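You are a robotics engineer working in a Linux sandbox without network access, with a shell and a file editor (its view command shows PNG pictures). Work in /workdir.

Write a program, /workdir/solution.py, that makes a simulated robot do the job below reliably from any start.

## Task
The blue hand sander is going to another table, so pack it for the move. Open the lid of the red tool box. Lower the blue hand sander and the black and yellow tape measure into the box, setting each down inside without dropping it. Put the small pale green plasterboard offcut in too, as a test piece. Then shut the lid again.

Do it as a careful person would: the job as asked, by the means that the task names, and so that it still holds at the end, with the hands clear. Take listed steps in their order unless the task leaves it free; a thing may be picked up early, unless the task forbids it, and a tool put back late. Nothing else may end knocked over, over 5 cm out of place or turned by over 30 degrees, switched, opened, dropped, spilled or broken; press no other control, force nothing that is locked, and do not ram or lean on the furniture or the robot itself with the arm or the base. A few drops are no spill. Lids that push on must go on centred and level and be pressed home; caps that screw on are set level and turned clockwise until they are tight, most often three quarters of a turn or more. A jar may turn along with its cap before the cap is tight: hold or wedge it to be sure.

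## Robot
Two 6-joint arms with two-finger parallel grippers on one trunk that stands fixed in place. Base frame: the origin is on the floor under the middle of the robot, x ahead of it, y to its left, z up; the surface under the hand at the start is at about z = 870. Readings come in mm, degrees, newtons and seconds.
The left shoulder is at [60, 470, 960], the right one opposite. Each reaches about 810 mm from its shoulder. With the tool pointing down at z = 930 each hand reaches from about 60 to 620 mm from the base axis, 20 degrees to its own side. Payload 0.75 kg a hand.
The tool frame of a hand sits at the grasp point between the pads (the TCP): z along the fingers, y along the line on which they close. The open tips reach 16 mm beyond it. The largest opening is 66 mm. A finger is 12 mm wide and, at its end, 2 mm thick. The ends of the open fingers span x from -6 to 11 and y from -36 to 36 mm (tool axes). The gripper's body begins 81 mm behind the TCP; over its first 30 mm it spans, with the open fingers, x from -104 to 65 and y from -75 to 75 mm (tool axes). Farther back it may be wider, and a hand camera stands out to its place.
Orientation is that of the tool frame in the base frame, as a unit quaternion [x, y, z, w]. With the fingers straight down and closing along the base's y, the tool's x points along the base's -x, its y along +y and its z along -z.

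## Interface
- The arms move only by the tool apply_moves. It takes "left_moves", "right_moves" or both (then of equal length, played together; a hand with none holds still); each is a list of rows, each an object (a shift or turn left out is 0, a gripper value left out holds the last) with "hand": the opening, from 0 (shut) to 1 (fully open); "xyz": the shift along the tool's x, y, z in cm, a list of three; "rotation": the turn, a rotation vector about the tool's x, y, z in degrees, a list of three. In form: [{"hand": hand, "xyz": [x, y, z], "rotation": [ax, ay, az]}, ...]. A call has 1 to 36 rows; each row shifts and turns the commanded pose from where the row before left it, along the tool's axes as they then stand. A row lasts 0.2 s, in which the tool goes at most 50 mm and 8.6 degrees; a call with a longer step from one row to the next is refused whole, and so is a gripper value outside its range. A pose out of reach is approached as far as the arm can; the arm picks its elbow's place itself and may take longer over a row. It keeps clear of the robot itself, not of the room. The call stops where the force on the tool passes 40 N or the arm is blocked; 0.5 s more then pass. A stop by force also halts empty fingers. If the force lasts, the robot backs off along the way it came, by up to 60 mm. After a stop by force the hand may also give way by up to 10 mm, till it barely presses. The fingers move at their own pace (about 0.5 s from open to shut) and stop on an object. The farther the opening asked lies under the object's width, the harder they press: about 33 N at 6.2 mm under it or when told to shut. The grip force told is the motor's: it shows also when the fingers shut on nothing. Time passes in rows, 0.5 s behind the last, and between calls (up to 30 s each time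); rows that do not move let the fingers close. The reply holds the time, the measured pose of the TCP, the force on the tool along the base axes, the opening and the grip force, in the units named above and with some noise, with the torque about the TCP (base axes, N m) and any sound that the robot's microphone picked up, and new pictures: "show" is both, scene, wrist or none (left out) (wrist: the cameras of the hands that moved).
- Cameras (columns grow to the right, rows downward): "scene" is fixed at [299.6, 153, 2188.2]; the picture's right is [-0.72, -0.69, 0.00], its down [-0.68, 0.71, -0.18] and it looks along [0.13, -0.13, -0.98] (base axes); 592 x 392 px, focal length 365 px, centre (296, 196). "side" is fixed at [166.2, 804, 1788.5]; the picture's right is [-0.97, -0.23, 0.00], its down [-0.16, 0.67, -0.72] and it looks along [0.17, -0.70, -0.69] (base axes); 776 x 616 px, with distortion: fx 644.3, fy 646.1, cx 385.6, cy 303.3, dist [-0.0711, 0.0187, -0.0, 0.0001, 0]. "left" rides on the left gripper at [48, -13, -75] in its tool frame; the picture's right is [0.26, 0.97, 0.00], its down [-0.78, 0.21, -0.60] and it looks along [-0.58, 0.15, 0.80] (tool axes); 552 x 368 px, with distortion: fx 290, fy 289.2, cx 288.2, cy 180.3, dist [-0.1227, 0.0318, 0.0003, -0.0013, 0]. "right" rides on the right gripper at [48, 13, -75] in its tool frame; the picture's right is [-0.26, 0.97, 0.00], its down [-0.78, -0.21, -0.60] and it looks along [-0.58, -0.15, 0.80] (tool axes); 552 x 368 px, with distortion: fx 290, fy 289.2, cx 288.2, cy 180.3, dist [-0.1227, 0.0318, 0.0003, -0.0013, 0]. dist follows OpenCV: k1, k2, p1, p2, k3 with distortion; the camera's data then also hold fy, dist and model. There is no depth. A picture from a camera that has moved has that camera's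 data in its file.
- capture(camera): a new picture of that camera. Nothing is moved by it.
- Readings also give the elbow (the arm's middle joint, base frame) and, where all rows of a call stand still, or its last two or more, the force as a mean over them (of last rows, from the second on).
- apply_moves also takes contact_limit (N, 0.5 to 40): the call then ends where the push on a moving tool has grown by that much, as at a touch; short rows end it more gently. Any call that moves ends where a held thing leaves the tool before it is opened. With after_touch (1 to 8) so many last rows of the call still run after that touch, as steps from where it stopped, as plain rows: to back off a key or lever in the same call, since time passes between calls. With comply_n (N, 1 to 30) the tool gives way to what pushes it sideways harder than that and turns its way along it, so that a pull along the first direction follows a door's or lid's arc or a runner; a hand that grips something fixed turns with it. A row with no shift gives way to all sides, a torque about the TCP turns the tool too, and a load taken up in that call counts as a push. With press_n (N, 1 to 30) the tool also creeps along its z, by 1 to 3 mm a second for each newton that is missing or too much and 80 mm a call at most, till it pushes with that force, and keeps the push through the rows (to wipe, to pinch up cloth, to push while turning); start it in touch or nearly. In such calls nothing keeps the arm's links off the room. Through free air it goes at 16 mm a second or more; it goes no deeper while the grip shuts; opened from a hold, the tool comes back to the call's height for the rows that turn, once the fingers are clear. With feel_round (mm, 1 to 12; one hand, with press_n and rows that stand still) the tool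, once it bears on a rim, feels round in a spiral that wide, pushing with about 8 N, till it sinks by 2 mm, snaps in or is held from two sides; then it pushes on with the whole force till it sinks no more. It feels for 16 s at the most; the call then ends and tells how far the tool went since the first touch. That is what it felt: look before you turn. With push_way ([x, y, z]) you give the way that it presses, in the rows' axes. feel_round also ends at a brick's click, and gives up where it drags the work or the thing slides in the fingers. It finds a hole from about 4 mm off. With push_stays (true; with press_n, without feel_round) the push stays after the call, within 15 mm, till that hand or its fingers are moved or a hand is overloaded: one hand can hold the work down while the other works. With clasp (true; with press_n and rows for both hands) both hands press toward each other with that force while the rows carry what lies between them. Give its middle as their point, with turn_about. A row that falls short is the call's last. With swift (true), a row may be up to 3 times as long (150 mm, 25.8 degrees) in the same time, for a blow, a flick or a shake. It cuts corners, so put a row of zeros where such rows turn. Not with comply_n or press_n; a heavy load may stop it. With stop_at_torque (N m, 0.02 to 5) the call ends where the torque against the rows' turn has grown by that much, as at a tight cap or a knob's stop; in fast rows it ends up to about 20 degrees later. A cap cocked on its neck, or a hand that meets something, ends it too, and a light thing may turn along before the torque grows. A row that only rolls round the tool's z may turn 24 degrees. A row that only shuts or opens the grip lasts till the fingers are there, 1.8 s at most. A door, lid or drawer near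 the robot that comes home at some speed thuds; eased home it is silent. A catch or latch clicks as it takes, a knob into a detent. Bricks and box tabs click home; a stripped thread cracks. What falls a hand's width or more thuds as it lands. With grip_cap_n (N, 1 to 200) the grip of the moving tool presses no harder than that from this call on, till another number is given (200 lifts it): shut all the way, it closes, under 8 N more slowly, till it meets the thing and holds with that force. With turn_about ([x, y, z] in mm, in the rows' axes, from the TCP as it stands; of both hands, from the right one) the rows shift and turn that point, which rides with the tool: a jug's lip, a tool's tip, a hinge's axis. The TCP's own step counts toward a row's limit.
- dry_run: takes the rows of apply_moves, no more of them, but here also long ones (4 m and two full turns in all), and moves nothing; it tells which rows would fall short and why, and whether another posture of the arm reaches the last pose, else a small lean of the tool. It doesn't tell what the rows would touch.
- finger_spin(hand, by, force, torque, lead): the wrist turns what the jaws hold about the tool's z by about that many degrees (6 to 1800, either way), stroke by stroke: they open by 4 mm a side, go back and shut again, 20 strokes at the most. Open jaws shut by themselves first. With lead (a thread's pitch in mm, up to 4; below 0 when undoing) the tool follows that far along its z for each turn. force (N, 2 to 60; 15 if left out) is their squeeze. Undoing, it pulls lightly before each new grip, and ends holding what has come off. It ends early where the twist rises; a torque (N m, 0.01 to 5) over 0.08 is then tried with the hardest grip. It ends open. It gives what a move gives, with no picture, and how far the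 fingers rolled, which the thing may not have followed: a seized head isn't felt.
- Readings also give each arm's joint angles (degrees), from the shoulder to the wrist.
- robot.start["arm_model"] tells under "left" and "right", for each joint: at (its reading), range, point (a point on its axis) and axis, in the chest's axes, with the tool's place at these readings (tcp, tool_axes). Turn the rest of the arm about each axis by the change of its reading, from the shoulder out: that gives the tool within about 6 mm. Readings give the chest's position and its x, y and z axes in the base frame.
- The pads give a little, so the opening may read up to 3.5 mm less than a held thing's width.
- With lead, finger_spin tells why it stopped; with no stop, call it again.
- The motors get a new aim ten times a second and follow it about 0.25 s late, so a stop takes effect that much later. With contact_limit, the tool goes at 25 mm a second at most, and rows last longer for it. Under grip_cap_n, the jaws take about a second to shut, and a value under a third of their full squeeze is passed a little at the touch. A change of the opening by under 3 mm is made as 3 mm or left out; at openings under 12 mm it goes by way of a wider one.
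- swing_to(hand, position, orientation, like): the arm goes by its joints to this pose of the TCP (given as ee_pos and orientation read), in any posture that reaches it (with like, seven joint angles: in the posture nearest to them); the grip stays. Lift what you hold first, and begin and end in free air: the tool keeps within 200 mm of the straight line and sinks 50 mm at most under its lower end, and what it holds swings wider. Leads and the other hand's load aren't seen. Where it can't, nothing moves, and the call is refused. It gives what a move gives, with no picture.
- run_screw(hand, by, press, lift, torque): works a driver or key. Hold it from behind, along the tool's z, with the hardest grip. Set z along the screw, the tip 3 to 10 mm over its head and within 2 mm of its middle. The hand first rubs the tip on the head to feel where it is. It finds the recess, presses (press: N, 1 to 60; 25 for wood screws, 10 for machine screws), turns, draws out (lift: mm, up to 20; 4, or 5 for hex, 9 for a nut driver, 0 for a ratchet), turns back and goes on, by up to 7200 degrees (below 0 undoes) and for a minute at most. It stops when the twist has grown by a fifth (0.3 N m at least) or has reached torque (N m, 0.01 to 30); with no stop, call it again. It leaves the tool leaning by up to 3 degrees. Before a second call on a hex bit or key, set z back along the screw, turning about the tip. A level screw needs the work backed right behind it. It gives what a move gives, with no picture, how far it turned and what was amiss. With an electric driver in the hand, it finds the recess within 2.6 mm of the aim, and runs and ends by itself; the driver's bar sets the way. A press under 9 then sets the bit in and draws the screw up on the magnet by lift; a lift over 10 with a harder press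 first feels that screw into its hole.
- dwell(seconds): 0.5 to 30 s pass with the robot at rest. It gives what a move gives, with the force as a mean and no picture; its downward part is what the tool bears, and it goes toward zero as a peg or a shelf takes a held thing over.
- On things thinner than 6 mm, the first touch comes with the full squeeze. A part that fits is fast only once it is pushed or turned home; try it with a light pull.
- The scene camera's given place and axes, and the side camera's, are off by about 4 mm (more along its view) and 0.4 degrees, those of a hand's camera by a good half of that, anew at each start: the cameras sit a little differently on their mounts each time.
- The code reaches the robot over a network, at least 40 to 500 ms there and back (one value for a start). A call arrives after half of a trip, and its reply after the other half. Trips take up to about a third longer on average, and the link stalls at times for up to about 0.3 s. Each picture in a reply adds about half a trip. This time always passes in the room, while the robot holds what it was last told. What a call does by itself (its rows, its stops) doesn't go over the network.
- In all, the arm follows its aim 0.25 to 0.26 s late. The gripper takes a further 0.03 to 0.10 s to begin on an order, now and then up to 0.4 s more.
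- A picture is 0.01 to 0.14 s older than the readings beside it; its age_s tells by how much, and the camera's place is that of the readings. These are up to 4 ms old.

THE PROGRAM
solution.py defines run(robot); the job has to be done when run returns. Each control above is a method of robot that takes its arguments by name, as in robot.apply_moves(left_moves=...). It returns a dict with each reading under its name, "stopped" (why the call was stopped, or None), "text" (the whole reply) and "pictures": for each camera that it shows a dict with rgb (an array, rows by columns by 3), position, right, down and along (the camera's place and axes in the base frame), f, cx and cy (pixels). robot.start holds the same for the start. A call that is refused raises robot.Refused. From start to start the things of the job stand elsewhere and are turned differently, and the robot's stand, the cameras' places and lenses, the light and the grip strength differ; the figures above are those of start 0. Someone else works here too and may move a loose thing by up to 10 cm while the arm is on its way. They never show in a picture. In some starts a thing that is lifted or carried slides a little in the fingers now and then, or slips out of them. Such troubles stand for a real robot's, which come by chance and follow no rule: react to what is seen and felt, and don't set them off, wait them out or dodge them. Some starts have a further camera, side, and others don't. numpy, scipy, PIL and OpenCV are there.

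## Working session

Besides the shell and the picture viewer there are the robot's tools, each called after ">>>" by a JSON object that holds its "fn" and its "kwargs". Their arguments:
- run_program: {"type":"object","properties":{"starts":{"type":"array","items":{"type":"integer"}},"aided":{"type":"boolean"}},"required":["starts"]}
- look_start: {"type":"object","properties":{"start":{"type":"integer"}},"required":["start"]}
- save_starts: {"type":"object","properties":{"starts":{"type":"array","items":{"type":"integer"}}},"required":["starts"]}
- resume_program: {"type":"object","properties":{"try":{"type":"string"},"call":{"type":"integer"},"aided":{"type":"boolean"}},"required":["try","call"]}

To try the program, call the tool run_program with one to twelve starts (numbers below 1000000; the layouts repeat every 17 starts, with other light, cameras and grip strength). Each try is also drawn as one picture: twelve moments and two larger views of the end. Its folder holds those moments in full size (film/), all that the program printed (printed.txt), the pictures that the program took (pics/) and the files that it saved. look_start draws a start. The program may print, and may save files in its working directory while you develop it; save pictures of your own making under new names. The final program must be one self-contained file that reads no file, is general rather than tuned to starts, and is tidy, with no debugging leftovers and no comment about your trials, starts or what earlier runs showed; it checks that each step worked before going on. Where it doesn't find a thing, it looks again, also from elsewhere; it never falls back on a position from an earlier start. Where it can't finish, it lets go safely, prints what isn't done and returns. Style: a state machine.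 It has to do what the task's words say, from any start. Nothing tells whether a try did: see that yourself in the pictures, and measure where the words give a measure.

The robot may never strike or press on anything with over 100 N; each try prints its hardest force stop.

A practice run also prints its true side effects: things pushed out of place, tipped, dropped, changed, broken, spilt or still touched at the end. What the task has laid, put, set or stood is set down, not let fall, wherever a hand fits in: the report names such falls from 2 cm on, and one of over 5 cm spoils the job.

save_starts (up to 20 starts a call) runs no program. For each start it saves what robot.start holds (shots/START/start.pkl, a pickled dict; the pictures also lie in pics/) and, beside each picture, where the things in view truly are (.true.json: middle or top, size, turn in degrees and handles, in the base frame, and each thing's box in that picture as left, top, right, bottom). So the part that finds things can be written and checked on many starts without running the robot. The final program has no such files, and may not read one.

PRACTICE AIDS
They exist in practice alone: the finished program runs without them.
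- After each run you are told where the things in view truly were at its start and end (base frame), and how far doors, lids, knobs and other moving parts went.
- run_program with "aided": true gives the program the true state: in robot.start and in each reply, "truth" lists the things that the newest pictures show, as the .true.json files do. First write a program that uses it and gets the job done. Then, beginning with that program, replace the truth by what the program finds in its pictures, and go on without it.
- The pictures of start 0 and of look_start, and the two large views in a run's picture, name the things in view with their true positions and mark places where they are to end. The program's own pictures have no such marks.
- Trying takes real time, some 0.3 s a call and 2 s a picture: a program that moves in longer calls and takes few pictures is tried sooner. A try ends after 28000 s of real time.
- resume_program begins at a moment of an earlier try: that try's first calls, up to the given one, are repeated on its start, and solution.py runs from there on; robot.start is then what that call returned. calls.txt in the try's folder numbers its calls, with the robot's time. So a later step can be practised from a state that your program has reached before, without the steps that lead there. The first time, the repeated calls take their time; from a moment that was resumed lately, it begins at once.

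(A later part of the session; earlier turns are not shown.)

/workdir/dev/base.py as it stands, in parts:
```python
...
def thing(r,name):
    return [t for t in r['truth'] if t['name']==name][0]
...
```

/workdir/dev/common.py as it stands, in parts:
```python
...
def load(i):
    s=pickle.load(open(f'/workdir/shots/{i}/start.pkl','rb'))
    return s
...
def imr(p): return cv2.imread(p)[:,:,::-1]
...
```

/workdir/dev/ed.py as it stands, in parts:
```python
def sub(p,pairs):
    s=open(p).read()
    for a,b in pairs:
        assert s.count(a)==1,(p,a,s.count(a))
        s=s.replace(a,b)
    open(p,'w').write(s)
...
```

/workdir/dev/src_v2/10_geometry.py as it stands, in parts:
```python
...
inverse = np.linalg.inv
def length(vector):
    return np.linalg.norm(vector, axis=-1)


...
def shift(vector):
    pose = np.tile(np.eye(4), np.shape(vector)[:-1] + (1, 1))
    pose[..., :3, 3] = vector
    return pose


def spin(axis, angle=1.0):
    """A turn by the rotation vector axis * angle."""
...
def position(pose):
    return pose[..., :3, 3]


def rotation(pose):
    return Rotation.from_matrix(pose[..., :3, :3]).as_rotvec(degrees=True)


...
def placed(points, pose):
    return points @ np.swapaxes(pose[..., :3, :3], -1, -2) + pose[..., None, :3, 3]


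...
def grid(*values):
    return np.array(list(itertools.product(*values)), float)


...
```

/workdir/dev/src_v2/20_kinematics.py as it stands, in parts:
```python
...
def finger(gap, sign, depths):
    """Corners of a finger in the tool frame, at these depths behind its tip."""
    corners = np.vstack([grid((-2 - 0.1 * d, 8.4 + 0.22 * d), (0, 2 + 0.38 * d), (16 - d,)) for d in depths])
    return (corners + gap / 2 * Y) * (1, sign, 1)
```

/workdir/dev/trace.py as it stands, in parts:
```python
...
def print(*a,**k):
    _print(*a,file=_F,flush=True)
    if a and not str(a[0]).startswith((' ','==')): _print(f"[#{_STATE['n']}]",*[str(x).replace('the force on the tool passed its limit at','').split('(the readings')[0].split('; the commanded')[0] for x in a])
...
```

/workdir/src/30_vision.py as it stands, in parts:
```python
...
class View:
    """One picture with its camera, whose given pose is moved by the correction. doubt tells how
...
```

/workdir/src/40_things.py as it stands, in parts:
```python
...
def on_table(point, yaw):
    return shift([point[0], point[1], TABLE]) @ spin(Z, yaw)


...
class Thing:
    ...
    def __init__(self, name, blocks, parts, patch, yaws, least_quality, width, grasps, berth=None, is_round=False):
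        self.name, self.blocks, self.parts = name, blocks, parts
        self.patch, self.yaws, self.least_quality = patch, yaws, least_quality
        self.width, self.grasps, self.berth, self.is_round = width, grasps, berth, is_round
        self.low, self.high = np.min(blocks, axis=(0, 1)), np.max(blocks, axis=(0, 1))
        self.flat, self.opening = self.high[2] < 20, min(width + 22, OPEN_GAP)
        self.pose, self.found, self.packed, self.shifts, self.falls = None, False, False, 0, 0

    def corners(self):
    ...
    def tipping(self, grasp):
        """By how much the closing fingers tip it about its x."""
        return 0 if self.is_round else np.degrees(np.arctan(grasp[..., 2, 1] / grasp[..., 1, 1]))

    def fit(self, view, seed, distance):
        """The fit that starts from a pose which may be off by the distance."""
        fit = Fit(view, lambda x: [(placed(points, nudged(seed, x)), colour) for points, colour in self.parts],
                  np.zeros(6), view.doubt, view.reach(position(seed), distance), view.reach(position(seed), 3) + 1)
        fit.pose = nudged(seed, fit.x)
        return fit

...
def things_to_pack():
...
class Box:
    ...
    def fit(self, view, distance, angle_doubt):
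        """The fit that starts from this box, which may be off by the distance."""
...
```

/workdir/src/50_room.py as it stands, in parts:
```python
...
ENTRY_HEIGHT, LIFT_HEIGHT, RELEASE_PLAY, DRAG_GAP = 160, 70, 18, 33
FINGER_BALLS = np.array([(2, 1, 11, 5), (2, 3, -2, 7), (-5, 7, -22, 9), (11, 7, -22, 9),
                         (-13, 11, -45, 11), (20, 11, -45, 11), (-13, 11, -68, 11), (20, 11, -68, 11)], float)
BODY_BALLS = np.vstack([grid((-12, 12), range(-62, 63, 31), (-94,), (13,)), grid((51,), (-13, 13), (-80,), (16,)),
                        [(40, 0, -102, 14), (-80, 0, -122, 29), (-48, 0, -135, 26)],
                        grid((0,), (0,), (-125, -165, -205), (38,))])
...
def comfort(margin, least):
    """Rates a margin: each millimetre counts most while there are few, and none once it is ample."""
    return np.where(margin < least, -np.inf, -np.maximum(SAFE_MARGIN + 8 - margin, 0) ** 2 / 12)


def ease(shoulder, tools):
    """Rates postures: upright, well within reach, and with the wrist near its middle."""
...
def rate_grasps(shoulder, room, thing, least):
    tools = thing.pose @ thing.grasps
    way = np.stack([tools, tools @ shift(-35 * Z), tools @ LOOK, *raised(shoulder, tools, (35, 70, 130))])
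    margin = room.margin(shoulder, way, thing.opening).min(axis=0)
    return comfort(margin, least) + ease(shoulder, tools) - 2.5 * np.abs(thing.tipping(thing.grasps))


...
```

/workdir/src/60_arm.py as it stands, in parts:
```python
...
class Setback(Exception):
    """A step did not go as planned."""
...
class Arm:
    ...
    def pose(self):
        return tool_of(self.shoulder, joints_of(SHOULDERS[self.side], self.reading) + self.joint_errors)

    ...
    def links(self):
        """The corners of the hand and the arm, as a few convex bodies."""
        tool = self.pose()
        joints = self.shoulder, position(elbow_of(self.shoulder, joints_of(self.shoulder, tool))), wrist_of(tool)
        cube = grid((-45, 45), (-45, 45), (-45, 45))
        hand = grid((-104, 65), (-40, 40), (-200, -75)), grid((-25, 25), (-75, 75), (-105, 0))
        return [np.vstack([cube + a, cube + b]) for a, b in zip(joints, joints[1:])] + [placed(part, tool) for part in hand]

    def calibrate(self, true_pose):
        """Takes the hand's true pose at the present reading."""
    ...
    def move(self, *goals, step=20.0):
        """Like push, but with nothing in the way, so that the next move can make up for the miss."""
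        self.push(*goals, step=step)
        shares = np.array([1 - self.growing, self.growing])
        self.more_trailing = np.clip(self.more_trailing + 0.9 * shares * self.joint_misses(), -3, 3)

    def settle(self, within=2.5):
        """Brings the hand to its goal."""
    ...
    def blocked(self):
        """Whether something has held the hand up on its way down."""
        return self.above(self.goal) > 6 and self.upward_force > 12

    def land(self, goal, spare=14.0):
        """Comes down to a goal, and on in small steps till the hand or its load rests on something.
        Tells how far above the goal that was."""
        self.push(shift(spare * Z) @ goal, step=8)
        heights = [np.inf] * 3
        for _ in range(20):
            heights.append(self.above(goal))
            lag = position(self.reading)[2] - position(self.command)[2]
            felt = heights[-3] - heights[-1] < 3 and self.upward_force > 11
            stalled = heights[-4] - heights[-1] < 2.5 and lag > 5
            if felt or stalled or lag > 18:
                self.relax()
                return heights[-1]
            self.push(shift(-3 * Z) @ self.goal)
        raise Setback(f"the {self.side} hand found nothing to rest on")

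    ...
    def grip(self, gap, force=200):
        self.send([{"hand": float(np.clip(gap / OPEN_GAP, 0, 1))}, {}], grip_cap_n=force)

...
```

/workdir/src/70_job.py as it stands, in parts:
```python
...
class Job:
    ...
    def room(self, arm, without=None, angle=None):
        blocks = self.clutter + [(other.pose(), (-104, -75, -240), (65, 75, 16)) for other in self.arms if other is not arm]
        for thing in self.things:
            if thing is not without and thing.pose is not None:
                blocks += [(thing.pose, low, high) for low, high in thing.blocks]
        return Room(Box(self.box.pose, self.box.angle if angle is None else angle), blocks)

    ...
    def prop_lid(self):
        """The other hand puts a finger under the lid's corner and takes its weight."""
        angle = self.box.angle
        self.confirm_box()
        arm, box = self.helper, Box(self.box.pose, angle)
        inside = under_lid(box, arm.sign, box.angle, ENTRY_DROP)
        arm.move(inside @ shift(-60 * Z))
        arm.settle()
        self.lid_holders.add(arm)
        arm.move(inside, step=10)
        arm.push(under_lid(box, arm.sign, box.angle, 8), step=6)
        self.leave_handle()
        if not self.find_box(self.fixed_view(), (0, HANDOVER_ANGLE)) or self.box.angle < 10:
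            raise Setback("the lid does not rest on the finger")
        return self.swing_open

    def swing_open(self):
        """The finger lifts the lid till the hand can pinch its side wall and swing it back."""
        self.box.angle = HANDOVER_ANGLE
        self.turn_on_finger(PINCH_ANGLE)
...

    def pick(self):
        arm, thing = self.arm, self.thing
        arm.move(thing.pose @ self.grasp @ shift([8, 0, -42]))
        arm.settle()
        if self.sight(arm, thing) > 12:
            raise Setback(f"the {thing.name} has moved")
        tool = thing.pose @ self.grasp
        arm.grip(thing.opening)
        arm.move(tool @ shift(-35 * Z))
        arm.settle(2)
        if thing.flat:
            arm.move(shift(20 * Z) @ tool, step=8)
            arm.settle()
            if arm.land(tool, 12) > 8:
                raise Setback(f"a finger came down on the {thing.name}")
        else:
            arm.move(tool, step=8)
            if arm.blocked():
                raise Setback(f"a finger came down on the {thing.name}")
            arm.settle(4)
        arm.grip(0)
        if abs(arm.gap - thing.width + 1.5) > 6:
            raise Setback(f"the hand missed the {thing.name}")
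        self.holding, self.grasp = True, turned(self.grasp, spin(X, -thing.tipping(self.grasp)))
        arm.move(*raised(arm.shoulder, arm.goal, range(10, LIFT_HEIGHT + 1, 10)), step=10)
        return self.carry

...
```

View /workdir/view/a.png

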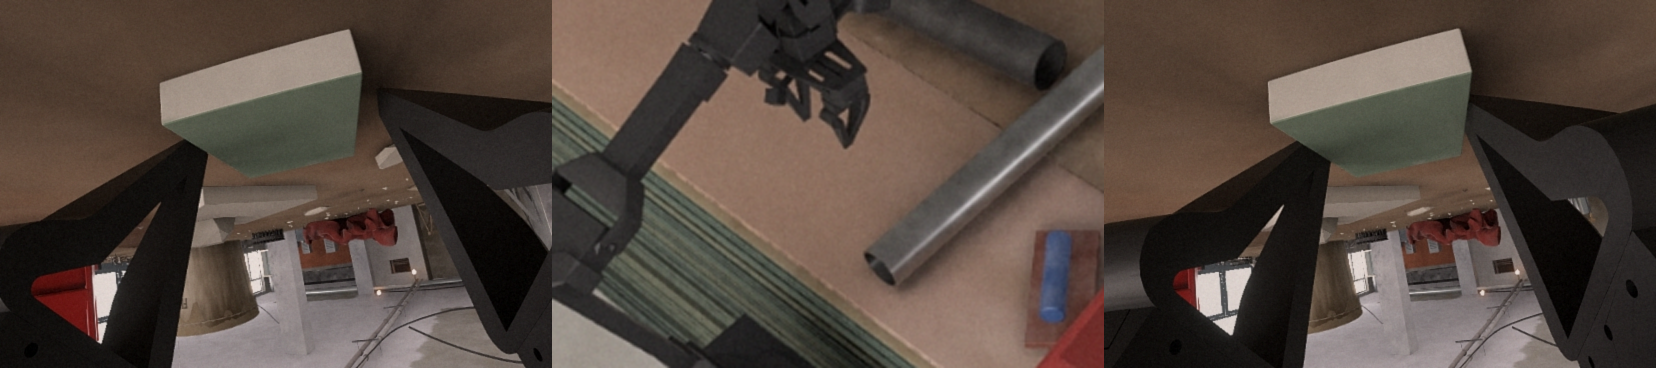

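```bash
cd /workdir/dev && cat lib.py; cat > q1.py <<'E'
from lib import *
import json,sys
from common import imr
for f in ('026','028'):
    d=json.load(open(f'../runs/030_start81/pics/{f}_right.json')); d['rgb']=imr(f'../runs/030_start81/pics/{f}_right.png')
    v=View(d,np.eye(4),(15,15,15,5,5,10))
    t=things_to_pack()[2]
    best=max((t.fit(v,on_table((728+dx,-343+dy),-21)@shift(dz*Z),15) for dx in (-10,0) for dy in(-8,0,8) for dz in (-4,4,10)),key=quality)
    print(best.quality,position(best.pose),rotation(best.pose))
    cam=shift(v.position); cam[:3,:3]=v.axes
    c=inverse(best.pose)@cam
    print('camera in offcut frame',position(c))
    start,log=pickle.load(open('../runs/029_start81/log.pkl','rb'))
    calls=[r for m,k,r in log if m!='state']; r=calls[18]
    T=shift(r['right_ee_pos'])@spin(Rotation.from_quat(r['right_orientation']).as_rotvec(degrees=True))
    Tt=inverse(best.pose)@T
    print('tcp',position(Tt),'tilt',np.degrees(np.arccos(-Tt[2,2])),'y axis',Tt[:3,1])
    for s in (1,-1): print(placed(finger(66,s,(0,)),Tt)[:,2].min())
    print('balls',(placed(BODY_BALLS[:,:3],Tt)[:,2]-BODY_BALLS[:,3]).round())
E
python3 q1.py
```

```text
import sys,glob; sys.path.insert(0,'/workdir/dev')
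from common import *
for _f in sorted(glob.glob('/workdir/src/*.py')): exec(compile(open(_f).read(),_f,'exec'))
np.set_printoptions(suppress=True,linewidth=200,precision=2)
def draw(view,fit,sc=1):
    im=cv2.resize(view.rgb.astype(np.uint8),None,fx=sc,fy=sc,interpolation=cv2.INTER_CUBIC)
    if fit is not None and fit.quality>0:
        for (u,v),s,m in zip(*fit.marks):
            cv2.circle(im,(int((u+.5)*sc),int((v+.5)*sc)),1 if sc>1 else 0,(0,255,0) if s>.5 and abs(m)<1 else (255,0,255),-1)
    return im
def wire(im,view,parts,sc=1,col=(0,255,255)):
    for pts,_ in parts:
        w=view.outline(pts,3)[0]
        for u,v in view.pixels(view.local(w@pts)): cv2.circle(im,(int((u+.5)*sc),int((v+.5)*sc)),0,col,-1)
    return im
def joint(views,model,shape,sdoubt,guesses,doubt,reach,spacing=3,rounds=3):
    shape=np.array(shape,float); ns=len(shape)
    for it in range(rounds):
        H=np.zeros((ns,ns)); g=np.zeros(ns); fits=[]
        for k,v in enumerate(views):
            f=Fit(v,lambda x:model(k,x[:ns],x[ns:]),np.r_[shape,guesses[k]],np.r_[sdoubt,doubt],reach,spacing); fits.append(f)
            if f.quality<0.3: continue
            I=np.linalg.inv(np.linalg.inv(f.certainty)[:ns,:ns]); g+=I@(f.x[:ns]-shape); H+=I-np.diag(np.array(sdoubt,float)**-2)
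        shape=shape+np.linalg.solve(H+np.diag(np.array(sdoubt,float)**-2),g)
        print(shape,np.round(np.mean([f.quality for f in fits]),3))
    return shape,fits
def handpose(r,side):
    T=shift(np.array(r[side+'_ee_pos'])); T[:3,:3]=Rotation.from_quat(r[side+'_orientation']).as_matrix(); return T
def truebox(t):
    l=t["fitter's tool box lid"]; v=np.array(l['pivot'])-np.array(l['handles'][0]); a1=np.arctan2(v[1],v[0])
    a2=np.arctan2(-l['axis'][0],l['axis'][1]); a=(a1+a2)/2
    c=(np.array(l['pivot'])+np.array(l['handles'][0]))/2
    return shift([c[0],c[1],870.])@spin(Z,np.degrees(a))
def truepose(t):
    return shift([*t['centre'][:2],t['foot_top_z'][0]])@spin(Z,t['yaw'])
0.8581272039214317 [ 728.69 -350.79  874.21] [ -1.78  -0.89 -20.96]
camera in offcut frame [-94.37  13.57  45.16]
tcp [-9.62  0.02 22.3 ] tilt 42.32702803405554 y axis [ 0.  1. -0.]
4.757492609705949
4.877766480443828
balls [ 87.  87.  87.  87.  87.  71.  71.  71.  71.  71.  31.  31.  57. 137. 128.  77. 106. 136.]
0.8286940222892257 [ 729.33 -349.15  874.36] [ -1.5   -0.96 -20.86]
camera in offcut frame [-94.36  12.51  45.03]
tcp [-9.63 -1.61 22.12] tilt 42.317009331653985 y axis [ 0.    1.   -0.01]
4.397619647913672
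4.85576820001042
balls [ 87.  87.  87.  86.  86.  71.  71.  71.  70.  70.  31.  31.  57. 137. 128.  77. 106. 136.]
```

```bash
cd /workdir/dev && cat ed.py && python3 - <<'E'
from ed import *
sub('../src/70_job.py',[
("""            arm.settle()
            if arm.land(tool, 12) > 8:
                raise Setback(f"a finger came down on the {thing.name}")
        else:
            arm.move(tool, step=8)
            if arm.blocked():
                raise Setback(f"a finger came down on the {thing.name}")
            arm.settle(4)
        arm.grip(0)
        if abs(arm.gap - thing.width + 1.5) > 6:
            raise Setback(f"the hand missed the {thing.name}")
""","""            arm.settle()
            arm.land(tool)
        else:
            arm.move(tool, step=8)
            if arm.blocked():
                self.shun_grasp("came down on")
            arm.settle(4)
        arm.grip(0)
        if abs(arm.gap - thing.width + 1.5) > 6:
            self.shun_grasp("missed")
"""),
("""    def pick(self):
""","""    def shun_grasp(self, mishap):
        self.thing.failed_grasps.append(self.thing.pose @ self.grasp)
        raise Setback(f"the fingers {mishap} the {self.thing.name}")

    def pick(self):
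"""),
("""        blocks = self.clutter + [(other.pose(), (-104, -75, -240), (65, 75, 16)) for other in self.arms if other is not arm]
""","""        blocks = self.clutter + [(other.pose(), *HAND_BLOCK) for other in self.arms if other is not arm]
"""),
])
sub('../src/50_room.py',[
("""    return comfort(margin, least) + ease(shoulder, tools) - 2.5 * np.abs(thing.tipping(thing.grasps))
""","""    failures = sum(length(rotation(inverse(failed) @ tools)) < 15 for failed in thing.failed_grasps)
    return comfort(margin, least) + ease(shoulder, tools) - 2.5 * np.abs(thing.tipping(thing.grasps)) - 6 * failures
"""),
("""FINGER_BALLS =""","""HAND_BLOCK = (-104, -75, -240), (65, 75, 16)
FINGER_BALLS ="""),
])
sub('../src/40_things.py',[
("""        self.pose, self.found, self.packed, self.shifts, self.falls = None, False, False, 0, 0
""","""        self.pose, self.found, self.packed = None, False, False
        self.shifts, self.falls, self.failed_grasps = 0, 0, []
"""),
])
sub('../src/60_arm.py',[
("""        hand = grid((-104, 65), (-40, 40), (-200, -75)), grid((-25, 25), (-75, 75), (-105, 0))
        return [np.vstack([cube + a, cube + b]) for a, b in zip(joints, joints[1:])] + [placed(part, tool) for part in hand]
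""","""        hand = grid((-104, 65), (-40, 40), (-200, -75)), grid((-25, 25), (-75, 75), (-105, 0))
        limbs = [np.vstack([cube + a, cube + b]) for a, b in zip(joints, joints[1:])]
        return limbs + [placed(part, tool) for part in hand]
"""),
("""    def land(self, goal, spare=14.0):""","""    def land(self, goal):"""),
("""shift(spare * Z) @ goal""","""shift(14 * Z) @ goal"""),
])
E
grep -n "land(" ../src/*.py; ./build.sh; cat f3.py | head -30
```

```text
def sub(p,pairs):
    s=open(p).read()
    for a,b in pairs:
        assert s.count(a)==1,(p,a,s.count(a))
        s=s.replace(a,b)
    open(p,'w').write(s)
def span(p,a,b=None):
    s=open(p).read(); i=s.index(a); return s[i:s.index(b,i)] if b else s[i:]
../src/60_arm.py:130:    def land(self, goal):
../src/70_job.py:510:            arm.land(tool)
../src/70_job.py:557:        if arm.land(tool) > 30:
../src/70_job.py:573:        arm.land(tool)
import sys,re,glob,numpy as np
for d in sorted(sum((glob.glob(a) for a in sys.argv[1:]),[])):
    seq=[];last=None
    for l in list(open(d+'/trace.txt'))+['x']:
        m=re.match(r'   #(\d+) t\d+ (.) land<(\S+) n(\d+) p\[(.*?)\] e\[(.*?)\] r\S+ lag(\S+) g(\S+) F\[(.*?)\]',l)
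        if m:
            seq.append((m.group(3),float(m.group(5).split()[2]),float(m.group(7)),int(m.group(9).split()[2]),float(m.group(8))))
        elif seq and 'settle' not in l:
            print(d[-7:],seq[0][0][:4],f'g{seq[0][4]:.0f} z{seq[-1][1]:.0f}',' '.join(f'{round(a[1]-b[1])}/{b[2]:.0f}/{b[3]}' for a,b in list(zip(seq,seq[1:]))[-8:])); seq=[]
```

>>> {"fn": "run_program", "kwargs": {"starts": [81,87,88,89,90,91,92,93,94,95,96,97], "aided": true}}

```text
start 81: the program ran to its end; ended at 372 s after 227 calls; force stops 0; side effects: none; picture: runs/031_start81/film.png
truly, at the start (base frame, mm): fitter's tool box lid middle [361.0, -42.0, 1037.0], turned to -0.0 degrees (shut 0.0, open 105.0); hand sander middle [433.0, 289.0, 911.0], turned 38.0 degrees; fitter's tool box middle [362.0, -42.0, 931.0], turned -84.0 degrees; tape measure middle [552.0, -418.0, 903.0], turned -109.0 degrees; plasterboard offcut middle [724.0, -358.0, 880.0], turned 158.0 degrees; steel pipe middle [527.0, 472.0, 902.0], turned -90.0 degrees
truly, at the end (base frame, mm): fitter's tool box lid middle [381.0, -17.0, 1037.0], turned to -0.0 degrees (shut 0.0, open 105.0); hand sander middle [342.0, 71.0, 915.0], turned -82.0 degrees; fitter's tool box middle [382.0, -17.0, 931.0], turned -83.0 degrees; tape measure middle [426.0, -40.0, 907.0], turned -130.0 degrees; plasterboard offcut middle [386.0, -132.0, 880.0], turned -114.0 degrees; steel pipe middle [527.0, 472.0, 902.0], turned -90.0 degrees
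truly, parts that move: fitter's tool box lid turns from 0 (shut) to 105 (open) degrees: -0 at the start, -0 to 105 on the way, -0 at the end
[#227] the sander, the tape measure and the offcut are in the box, and its lid is shut
pick set_down raise_lid pick set_down pick set_down pick set_down take_open_lid finish t=371.6

start 87: the program ran to its end; ended at 320 s after 200 calls; force stops 0; side effects: none; picture: runs/031_start87/film.png
truly, at the start (base frame, mm): fitter's tool box lid middle [418.0, -46.0, 1037.0], turned to -0.0 degrees (shut 0.0, open 105.0); hand sander middle [390.0, 271.0, 911.0], turned 173.0 degrees; fitter's tool box middle [419.0, -46.0, 931.0], turned -91.0 degrees; tape measure middle [502.0, -336.0, 903.0], turned 57.0 degrees; plasterboard offcut middle [617.0, -373.0, 880.0], turned 143.0 degrees; steel pipe middle [527.0, 522.0, 902.0], turned -90.0 degrees
truly, at the end (base frame, mm): fitter's tool box lid middle [423.0, -46.0, 1037.0], turned to -0.0 degrees (shut 0.0, open 105.0); hand sander middle [392.0, 44.0, 915.0], turned 89.0 degrees; fitter's tool box middle [424.0, -46.0, 931.0], turned -91.0 degrees; tape measure middle [458.0, -79.0, 907.0], turned 43.0 degrees; plasterboard offcut middle [408.0, -157.0, 880.0], turned 58.0 degrees; steel pipe middle [527.0, 522.0, 902.0], turned -90.0 degrees
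truly, parts that move: fitter's tool box lid turns from 0 (shut) to 105 (open) degrees: -0 at the start, -0 to 105 on the way, -0 at the end
[#200] the sander, the tape measure and the offcut are in the box, and its lid is shut
raise_lid pick set_down pick set_down pick set_down take_open_lid finish t=320.1

start 88: the program ran to its end; ended at 360 s after 201 calls; force stops 0; side effects: none; picture: runs/031_start88/film.png
truly, at the start (base frame, mm): fitter's tool box lid middle [419.0, 10.0, 1037.0], turned to -0.0 degrees (shut 0.0, open 105.0); hand sander middle [449.0, 328.0, 911.0], turned -174.0 degrees; fitter's tool box middle [420.0, 10.0, 931.0], turned -82.0 degrees; tape measure middle [335.0, -369.0, 903.0], turned -72.0 degrees; plasterboard offcut middle [672.0, -339.0, 880.0], turned -68.0 degrees; steel pipe middle [527.0, 522.0, 902.0], turned -90.0 degrees
truly, at the end (base frame, mm): fitter's tool box lid middle [429.0, 10.0, 1037.0], turned to -0.0 degrees (shut 0.0, open 105.0); hand sander middle [386.0, 92.0, 915.0], turned 100.0 degrees; fitter's tool box middle [430.0, 11.0, 931.0], turned -81.0 degrees; tape measure middle [476.0, -17.0, 907.0], turned -126.0 degrees; plasterboard offcut middle [435.0, -110.0, 880.0], turned 54.0 degrees; steel pipe middle [527.0, 522.0, 902.0], turned -90.0 degrees
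truly, parts that move: fitter's tool box lid turns from 0 (shut) to 105 (open) degrees: -0 at the start, -0 to 105 on the way, -0 at the end
[#201] the sander, the tape measure and the offcut are in the box, and its lid is shut
drag raise_lid pick set_down pick set_down pick set_down take_open_lid finish t=359.5

start 89: the program ran to its end; ended at 376 s after 237 calls; force stops 0; side effects: none; picture: runs/031_start89/film.png
truly, at the start (base frame, mm): fitter's tool box lid middle [411.0, -89.0, 1037.0], turned to -0.0 degrees (shut 0.0, open 105.0); hand sander middle [391.0, 343.0, 911.0], turned -21.0 degrees; fitter's tool box middle [412.0, -89.0, 931.0], turned -87.0 degrees; tape measure middle [383.0, -456.0, 903.0], turned -154.0 degrees; plasterboard offcut middle [624.0, -307.0, 880.0], turned -107.0 degrees; steel pipe middle [527.0, 472.0, 902.0], turned -90.0 degrees
truly, at the end (base frame, mm): fitter's tool box lid middle [417.0, -86.0, 1037.0], turned to -0.0 degrees (shut 0.0, open 105.0); hand sander middle [383.0, -2.0, 915.0], turned -87.0 degrees; fitter's tool box middle [418.0, -86.0, 931.0], turned -87.0 degrees; tape measure middle [459.0, -111.0, 907.0], turned -133.0 degrees; plasterboard offcut middle [412.0, -202.0, 880.0], turned -118.0 degrees; steel pipe middle [527.0, 472.0, 902.0], turned -90.0 degrees
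truly, parts that move: fitter's tool box lid turns from 0 (shut) to 105 (open) degrees: -0 at the start, -0 to 105 on the way, -0 at the end
[#237] the sander, the tape measure and the offcut are in the box, and its lid is shut
pick set_down raise_lid pick set_down pick set_down pick set_down take_open_lid finish t=376.2

start 90: the program ran to its end; ended at 542 s after 343 calls; force stops 4, the hardest at 40 N; side effects: none; picture: runs/031_start90/film.png
truly, at the start (base frame, mm): fitter's tool box lid middle [438.0, -90.0, 1037.0], turned to -0.0 degrees (shut 0.0, open 105.0); hand sander middle [417.0, 277.0, 911.0], turned 139.0 degrees; fitter's tool box middle [439.0, -90.0, 931.0], turned -79.0 degrees; tape measure middle [542.0, -366.0, 903.0], turned -41.0 degrees; plasterboard offcut middle [665.0, -301.0, 880.0], turned 2.0 degrees; steel pipe middle [527.0, 472.0, 902.0], turned -90.0 degrees
truly, at the end (base frame, mm): fitter's tool box lid middle [435.0, -83.0, 1037.0], turned to -0.0 degrees (shut 0.0, open 105.0); hand sander middle [416.0, 6.0, 915.0], turned 126.0 degrees; fitter's tool box middle [436.0, -83.0, 931.0], turned -80.0 degrees; tape measure middle [477.0, -98.0, 907.0], turned 54.0 degrees; steel pipe middle [527.0, 472.0, 902.0], turned -90.0 degrees
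truly, parts that move: fitter's tool box lid turns from 0 (shut) to 105 (open) degrees: -0 at the start, -0 to 105 on the way, -0 at the end
[#166] set_down: the left arm was stopped (stopped in row 1 (left hand):  40 N 
[#178] set_down: the left arm was stopped (stopped in row 1 (left hand):  40 N 
[#191] set_down: the left arm was stopped (stopped in row 1 (left hand):  40 N 
[#335] the right arm was stopped (stopped in row 1 (right hand):  40 N 
[#343] the sander, the tape measure and the offcut are in the box, and its lid is shut
pick set_down drag pick set_down raise_lid pick set_down recover set_down recover set_down recover set_down pick set_down pick set_down take_open_lid finish t=541.6

start 91: the program ran to its end; ended at 346 s after 204 calls; force stops 0; side effects: none; picture: runs/031_start91/film.png
truly, at the start (base frame, mm): fitter's tool box lid middle [469.0, -70.0, 1037.0], turned to -0.0 degrees (shut 0.0, open 105.0); hand sander middle [442.0, 225.0, 911.0], turned -16.0 degrees; fitter's tool box middle [470.0, -70.0, 931.0], turned -90.0 degrees; tape measure middle [442.0, -454.0, 903.0], turned -83.0 degrees; plasterboard offcut middle [639.0, -328.0, 880.0], turned -7.0 degrees; steel pipe middle [527.0, 472.0, 902.0], turned -90.0 degrees
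truly, at the end (base frame, mm): fitter's tool box lid middle [474.0, -72.0, 1037.0], turned to -0.0 degrees (shut 0.0, open 105.0); hand sander middle [453.0, 7.0, 915.0], turned -90.0 degrees; fitter's tool box middle [475.0, -72.0, 931.0], turned -91.0 degrees; tape measure middle [513.0, -105.0, 907.0], turned 45.0 degrees; plasterboard offcut middle [458.0, -186.0, 880.0], turned 45.0 degrees; steel pipe middle [527.0, 472.0, 902.0], turned -90.0 degrees
truly, parts that move: fitter's tool box lid turns from 0 (shut) to 105 (open) degrees: -0 at the start, -0 to 105 on the way, -0 at the end
[#204] the sander, the tape measure and the offcut are in the box, and its lid is shut
drag raise_lid pick set_down pick set_down pick set_down take_open_lid finish t=345.7

start 92: the program ran to its end; ended at 390 s after 214 calls; force stops 0; side effects: none; picture: runs/031_start92/film.png
truly, at the start (base frame, mm): fitter's tool box lid middle [372.0, -100.0, 1037.0], turned to -0.0 degrees (shut 0.0, open 105.0); hand sander middle [359.0, 277.0, 911.0], turned 45.0 degrees; fitter's tool box middle [373.0, -100.0, 931.0], turned -89.0 degrees; tape measure middle [293.0, -348.0, 903.0], turned 26.0 degrees; plasterboard offcut middle [650.0, -468.0, 880.0], turned 27.0 degrees; steel pipe middle [477.0, 472.0, 902.0], turned -90.0 degrees
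truly, at the end (base frame, mm): fitter's tool box lid middle [370.0, -106.0, 1037.0], turned to -0.0 degrees (shut 0.0, open 105.0); hand sander middle [340.0, -27.0, 915.0], turned -93.0 degrees; fitter's tool box middle [371.0, -106.0, 931.0], turned -92.0 degrees; tape measure middle [411.0, -135.0, 907.0], turned 41.0 degrees; plasterboard offcut middle [375.0, -232.0, 880.0], turned -79.0 degrees; steel pipe middle [477.0, 472.0, 902.0], turned -90.0 degrees
truly, parts that move: fitter's tool box lid turns from 0 (shut) to 105 (open) degrees: -0 at the start, -0 to 105 on the way, -0 at the end
[#47] approach: the hand sander is not where it was expected
[#71] slid True q0.62 m64 x[-1.7  8.1  1.   0.7  0.4 -1.2]
[#214] the sander, the tape measure and the offcut are in the box, and its lid is shut
raise_lid recover pick set_down pick set_down pick set_down take_open_lid finish t=389.3

start 93: the program ran to its end; ended at 453 s after 244 calls; force stops 0; side effects: none; picture: runs/031_start93/film.png
truly, at the start (base frame, mm): fitter's tool box lid middle [401.0, -1.0, 1037.0], turned to -0.0 degrees (shut 0.0, open 105.0); hand sander middle [395.0, 401.0, 911.0], turned -62.0 degrees; fitter's tool box middle [402.0, -1.0, 931.0], turned -81.0 degrees; tape measure middle [493.0, -399.0, 903.0], turned -18.0 degrees; plasterboard offcut middle [654.0, -355.0, 880.0], turned -46.0 degrees; steel pipe middle [527.0, 572.0, 902.0], turned -90.0 degrees
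truly, at the end (base frame, mm): fitter's tool box lid middle [402.0, -5.0, 1037.0], turned to -0.0 degrees (shut 0.0, open 105.0); hand sander middle [359.0, 78.0, 915.0], turned -81.0 degrees; fitter's tool box middle [403.0, -5.0, 931.0], turned -82.0 degrees; tape measure middle [444.0, -30.0, 907.0], turned 52.0 degrees; steel pipe middle [527.0, 572.0, 902.0], turned -90.0 degrees
truly, parts that move: fitter's tool box lid turns from 0 (shut) to 105 (open) degrees: -0 at the start, -0 to 105 on the way, -0 at the end
[#244] the sander, the tape measure and the offcut are in the box, and its lid is shut
pick set_down raise_lid pick set_down pick set_down pick set_down take_open_lid finish t=452.3

start 94: the program ran to its end; ended at 403 s after 231 calls; force stops 0; side effects: none; picture: runs/031_start94/film.png
truly, at the start (base frame, mm): fitter's tool box lid middle [370.0, -119.0, 1037.0], turned to -0.0 degrees (shut 0.0, open 105.0); hand sander middle [388.0, 211.0, 911.0], turned -172.0 degrees; fitter's tool box middle [371.0, -119.0, 931.0], turned -104.0 degrees; tape measure middle [326.0, -495.0, 903.0], turned -92.0 degrees; plasterboard offcut middle [598.0, -311.0, 880.0], turned 77.0 degrees; steel pipe middle [477.0, 472.0, 902.0], turned -90.0 degrees
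truly, at the end (base frame, mm): fitter's tool box lid middle [378.0, -117.0, 1037.0], turned to -0.0 degrees (shut 0.0, open 105.0); hand sander middle [362.0, -18.0, 915.0], turned -104.0 degrees; fitter's tool box middle [379.0, -117.0, 931.0], turned -104.0 degrees; tape measure middle [415.0, -157.0, 907.0], turned 30.0 degrees; plasterboard offcut middle [340.0, -231.0, 880.0], turned 45.0 degrees; steel pipe middle [477.0, 472.0, 902.0], turned -90.0 degrees
truly, parts that move: fitter's tool box lid turns from 0 (shut) to 105 (open) degrees: -0 at the start, -0 to 105 on the way, -0 at the end
[#231] the sander, the tape measure and the offcut are in the box, and its lid is shut
pick set_down raise_lid pick set_down pick set_down pick set_down take_open_lid finish t=402.3

start 95: the program ran to its end; ended at 416 s after 210 calls; force stops 0; side effects: none; picture: runs/031_start95/film.png
truly, at the start (base frame, mm): fitter's tool box lid middle [437.0, -44.0, 1037.0], turned to -0.0 degrees (shut 0.0, open 105.0); hand sander middle [500.0, 284.0, 911.0], turned -50.0 degrees; fitter's tool box middle [438.0, -44.0, 931.0], turned -102.0 degrees; tape measure middle [400.0, -341.0, 903.0], turned 55.0 degrees; plasterboard offcut middle [651.0, -441.0, 880.0], turned 75.0 degrees; steel pipe middle [577.0, 472.0, 902.0], turned -90.0 degrees
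truly, at the end (base frame, mm): fitter's tool box lid middle [437.0, -38.0, 1037.0], turned to -0.0 degrees (shut 0.0, open 105.0); hand sander middle [422.0, 53.0, 915.0], turned -101.0 degrees; fitter's tool box middle [438.0, -38.0, 931.0], turned -100.0 degrees; tape measure middle [473.0, -71.0, 907.0], turned 35.0 degrees; plasterboard offcut middle [406.0, -151.0, 880.0], turned 50.0 degrees; steel pipe middle [577.0, 472.0, 902.0], turned -90.0 degrees
truly, parts that move: fitter's tool box lid turns from 0 (shut) to 105 (open) degrees: -0 at the start, -0 to 105 on the way, -0 at the end
[#210] the sander, the tape measure and the offcut are in the box, and its lid is shut
drag raise_lid pick set_down pick set_down pick set_down take_open_lid finish t=415.0

start 96: the program ran to its end; ended at 351 s after 196 calls; force stops 0; side effects: none; picture: runs/031_start96/film.png
truly, at the start (base frame, mm): fitter's tool box lid middle [393.0, -76.0, 1037.0], turned to -0.0 degrees (shut 0.0, open 105.0); hand sander middle [454.0, 261.0, 911.0], turned -109.0 degrees; fitter's tool box middle [394.0, -76.0, 931.0], turned -91.0 degrees; tape measure middle [309.0, -413.0, 903.0], turned 26.0 degrees; plasterboard offcut middle [644.0, -341.0, 880.0], turned -130.0 degrees; steel pipe middle [477.0, 472.0, 902.0], turned -90.0 degrees
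truly, at the end (base frame, mm): fitter's tool box lid middle [398.0, -67.0, 1037.0], turned to -0.0 degrees (shut 0.0, open 105.0); hand sander middle [368.0, 20.0, 915.0], turned -91.0 degrees; fitter's tool box middle [399.0, -67.0, 931.0], turned -91.0 degrees; plasterboard offcut middle [411.0, -201.0, 880.0], turned 102.0 degrees; steel pipe middle [477.0, 472.0, 902.0], turned -90.0 degrees
truly, parts that move: fitter's tool box lid turns from 0 (shut) to 105 (open) degrees: -0 at the start, -0 to 105 on the way, -0 at the end
[#196] the sander, the tape measure and the offcut are in the box, and its lid is shut
raise_lid pick set_down pick set_down pick set_down take_open_lid finish t=350.5

start 97: the program ran to its end; ended at 451 s after 241 calls; force stops 0; side effects: none; picture: runs/031_start97/film.png
truly, at the start (base frame, mm): fitter's tool box lid middle [415.0, 44.0, 1037.0], turned to -0.0 degrees (shut 0.0, open 105.0); hand sander middle [475.0, 380.0, 911.0], turned -119.0 degrees; fitter's tool box middle [416.0, 44.0, 931.0], turned -84.0 degrees; tape measure middle [438.0, -367.0, 903.0], turned -114.0 degrees; plasterboard offcut middle [614.0, -282.0, 880.0], turned -144.0 degrees; steel pipe middle [527.0, 572.0, 902.0], turned -90.0 degrees
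truly, at the end (base frame, mm): fitter's tool box lid middle [419.0, 45.0, 1037.0], turned to -0.0 degrees (shut 0.0, open 105.0); hand sander middle [377.0, 127.0, 915.0], turned 96.0 degrees; fitter's tool box middle [420.0, 45.0, 931.0], turned -84.0 degrees; plasterboard offcut middle [406.0, -74.0, 880.0], turned -129.0 degrees; steel pipe middle [527.0, 572.0, 902.0], turned -90.0 degrees
truly, parts that move: fitter's tool box lid turns from 0 (shut) to 105 (open) degrees: -0 at the start, -0 to 105 on the way, -0 at the end
[#241] the sander, the tape measure and the offcut are in the box, and its lid is shut
pick set_down raise_lid pick set_down pick set_down pick set_down take_open_lid finish t=450.1
```

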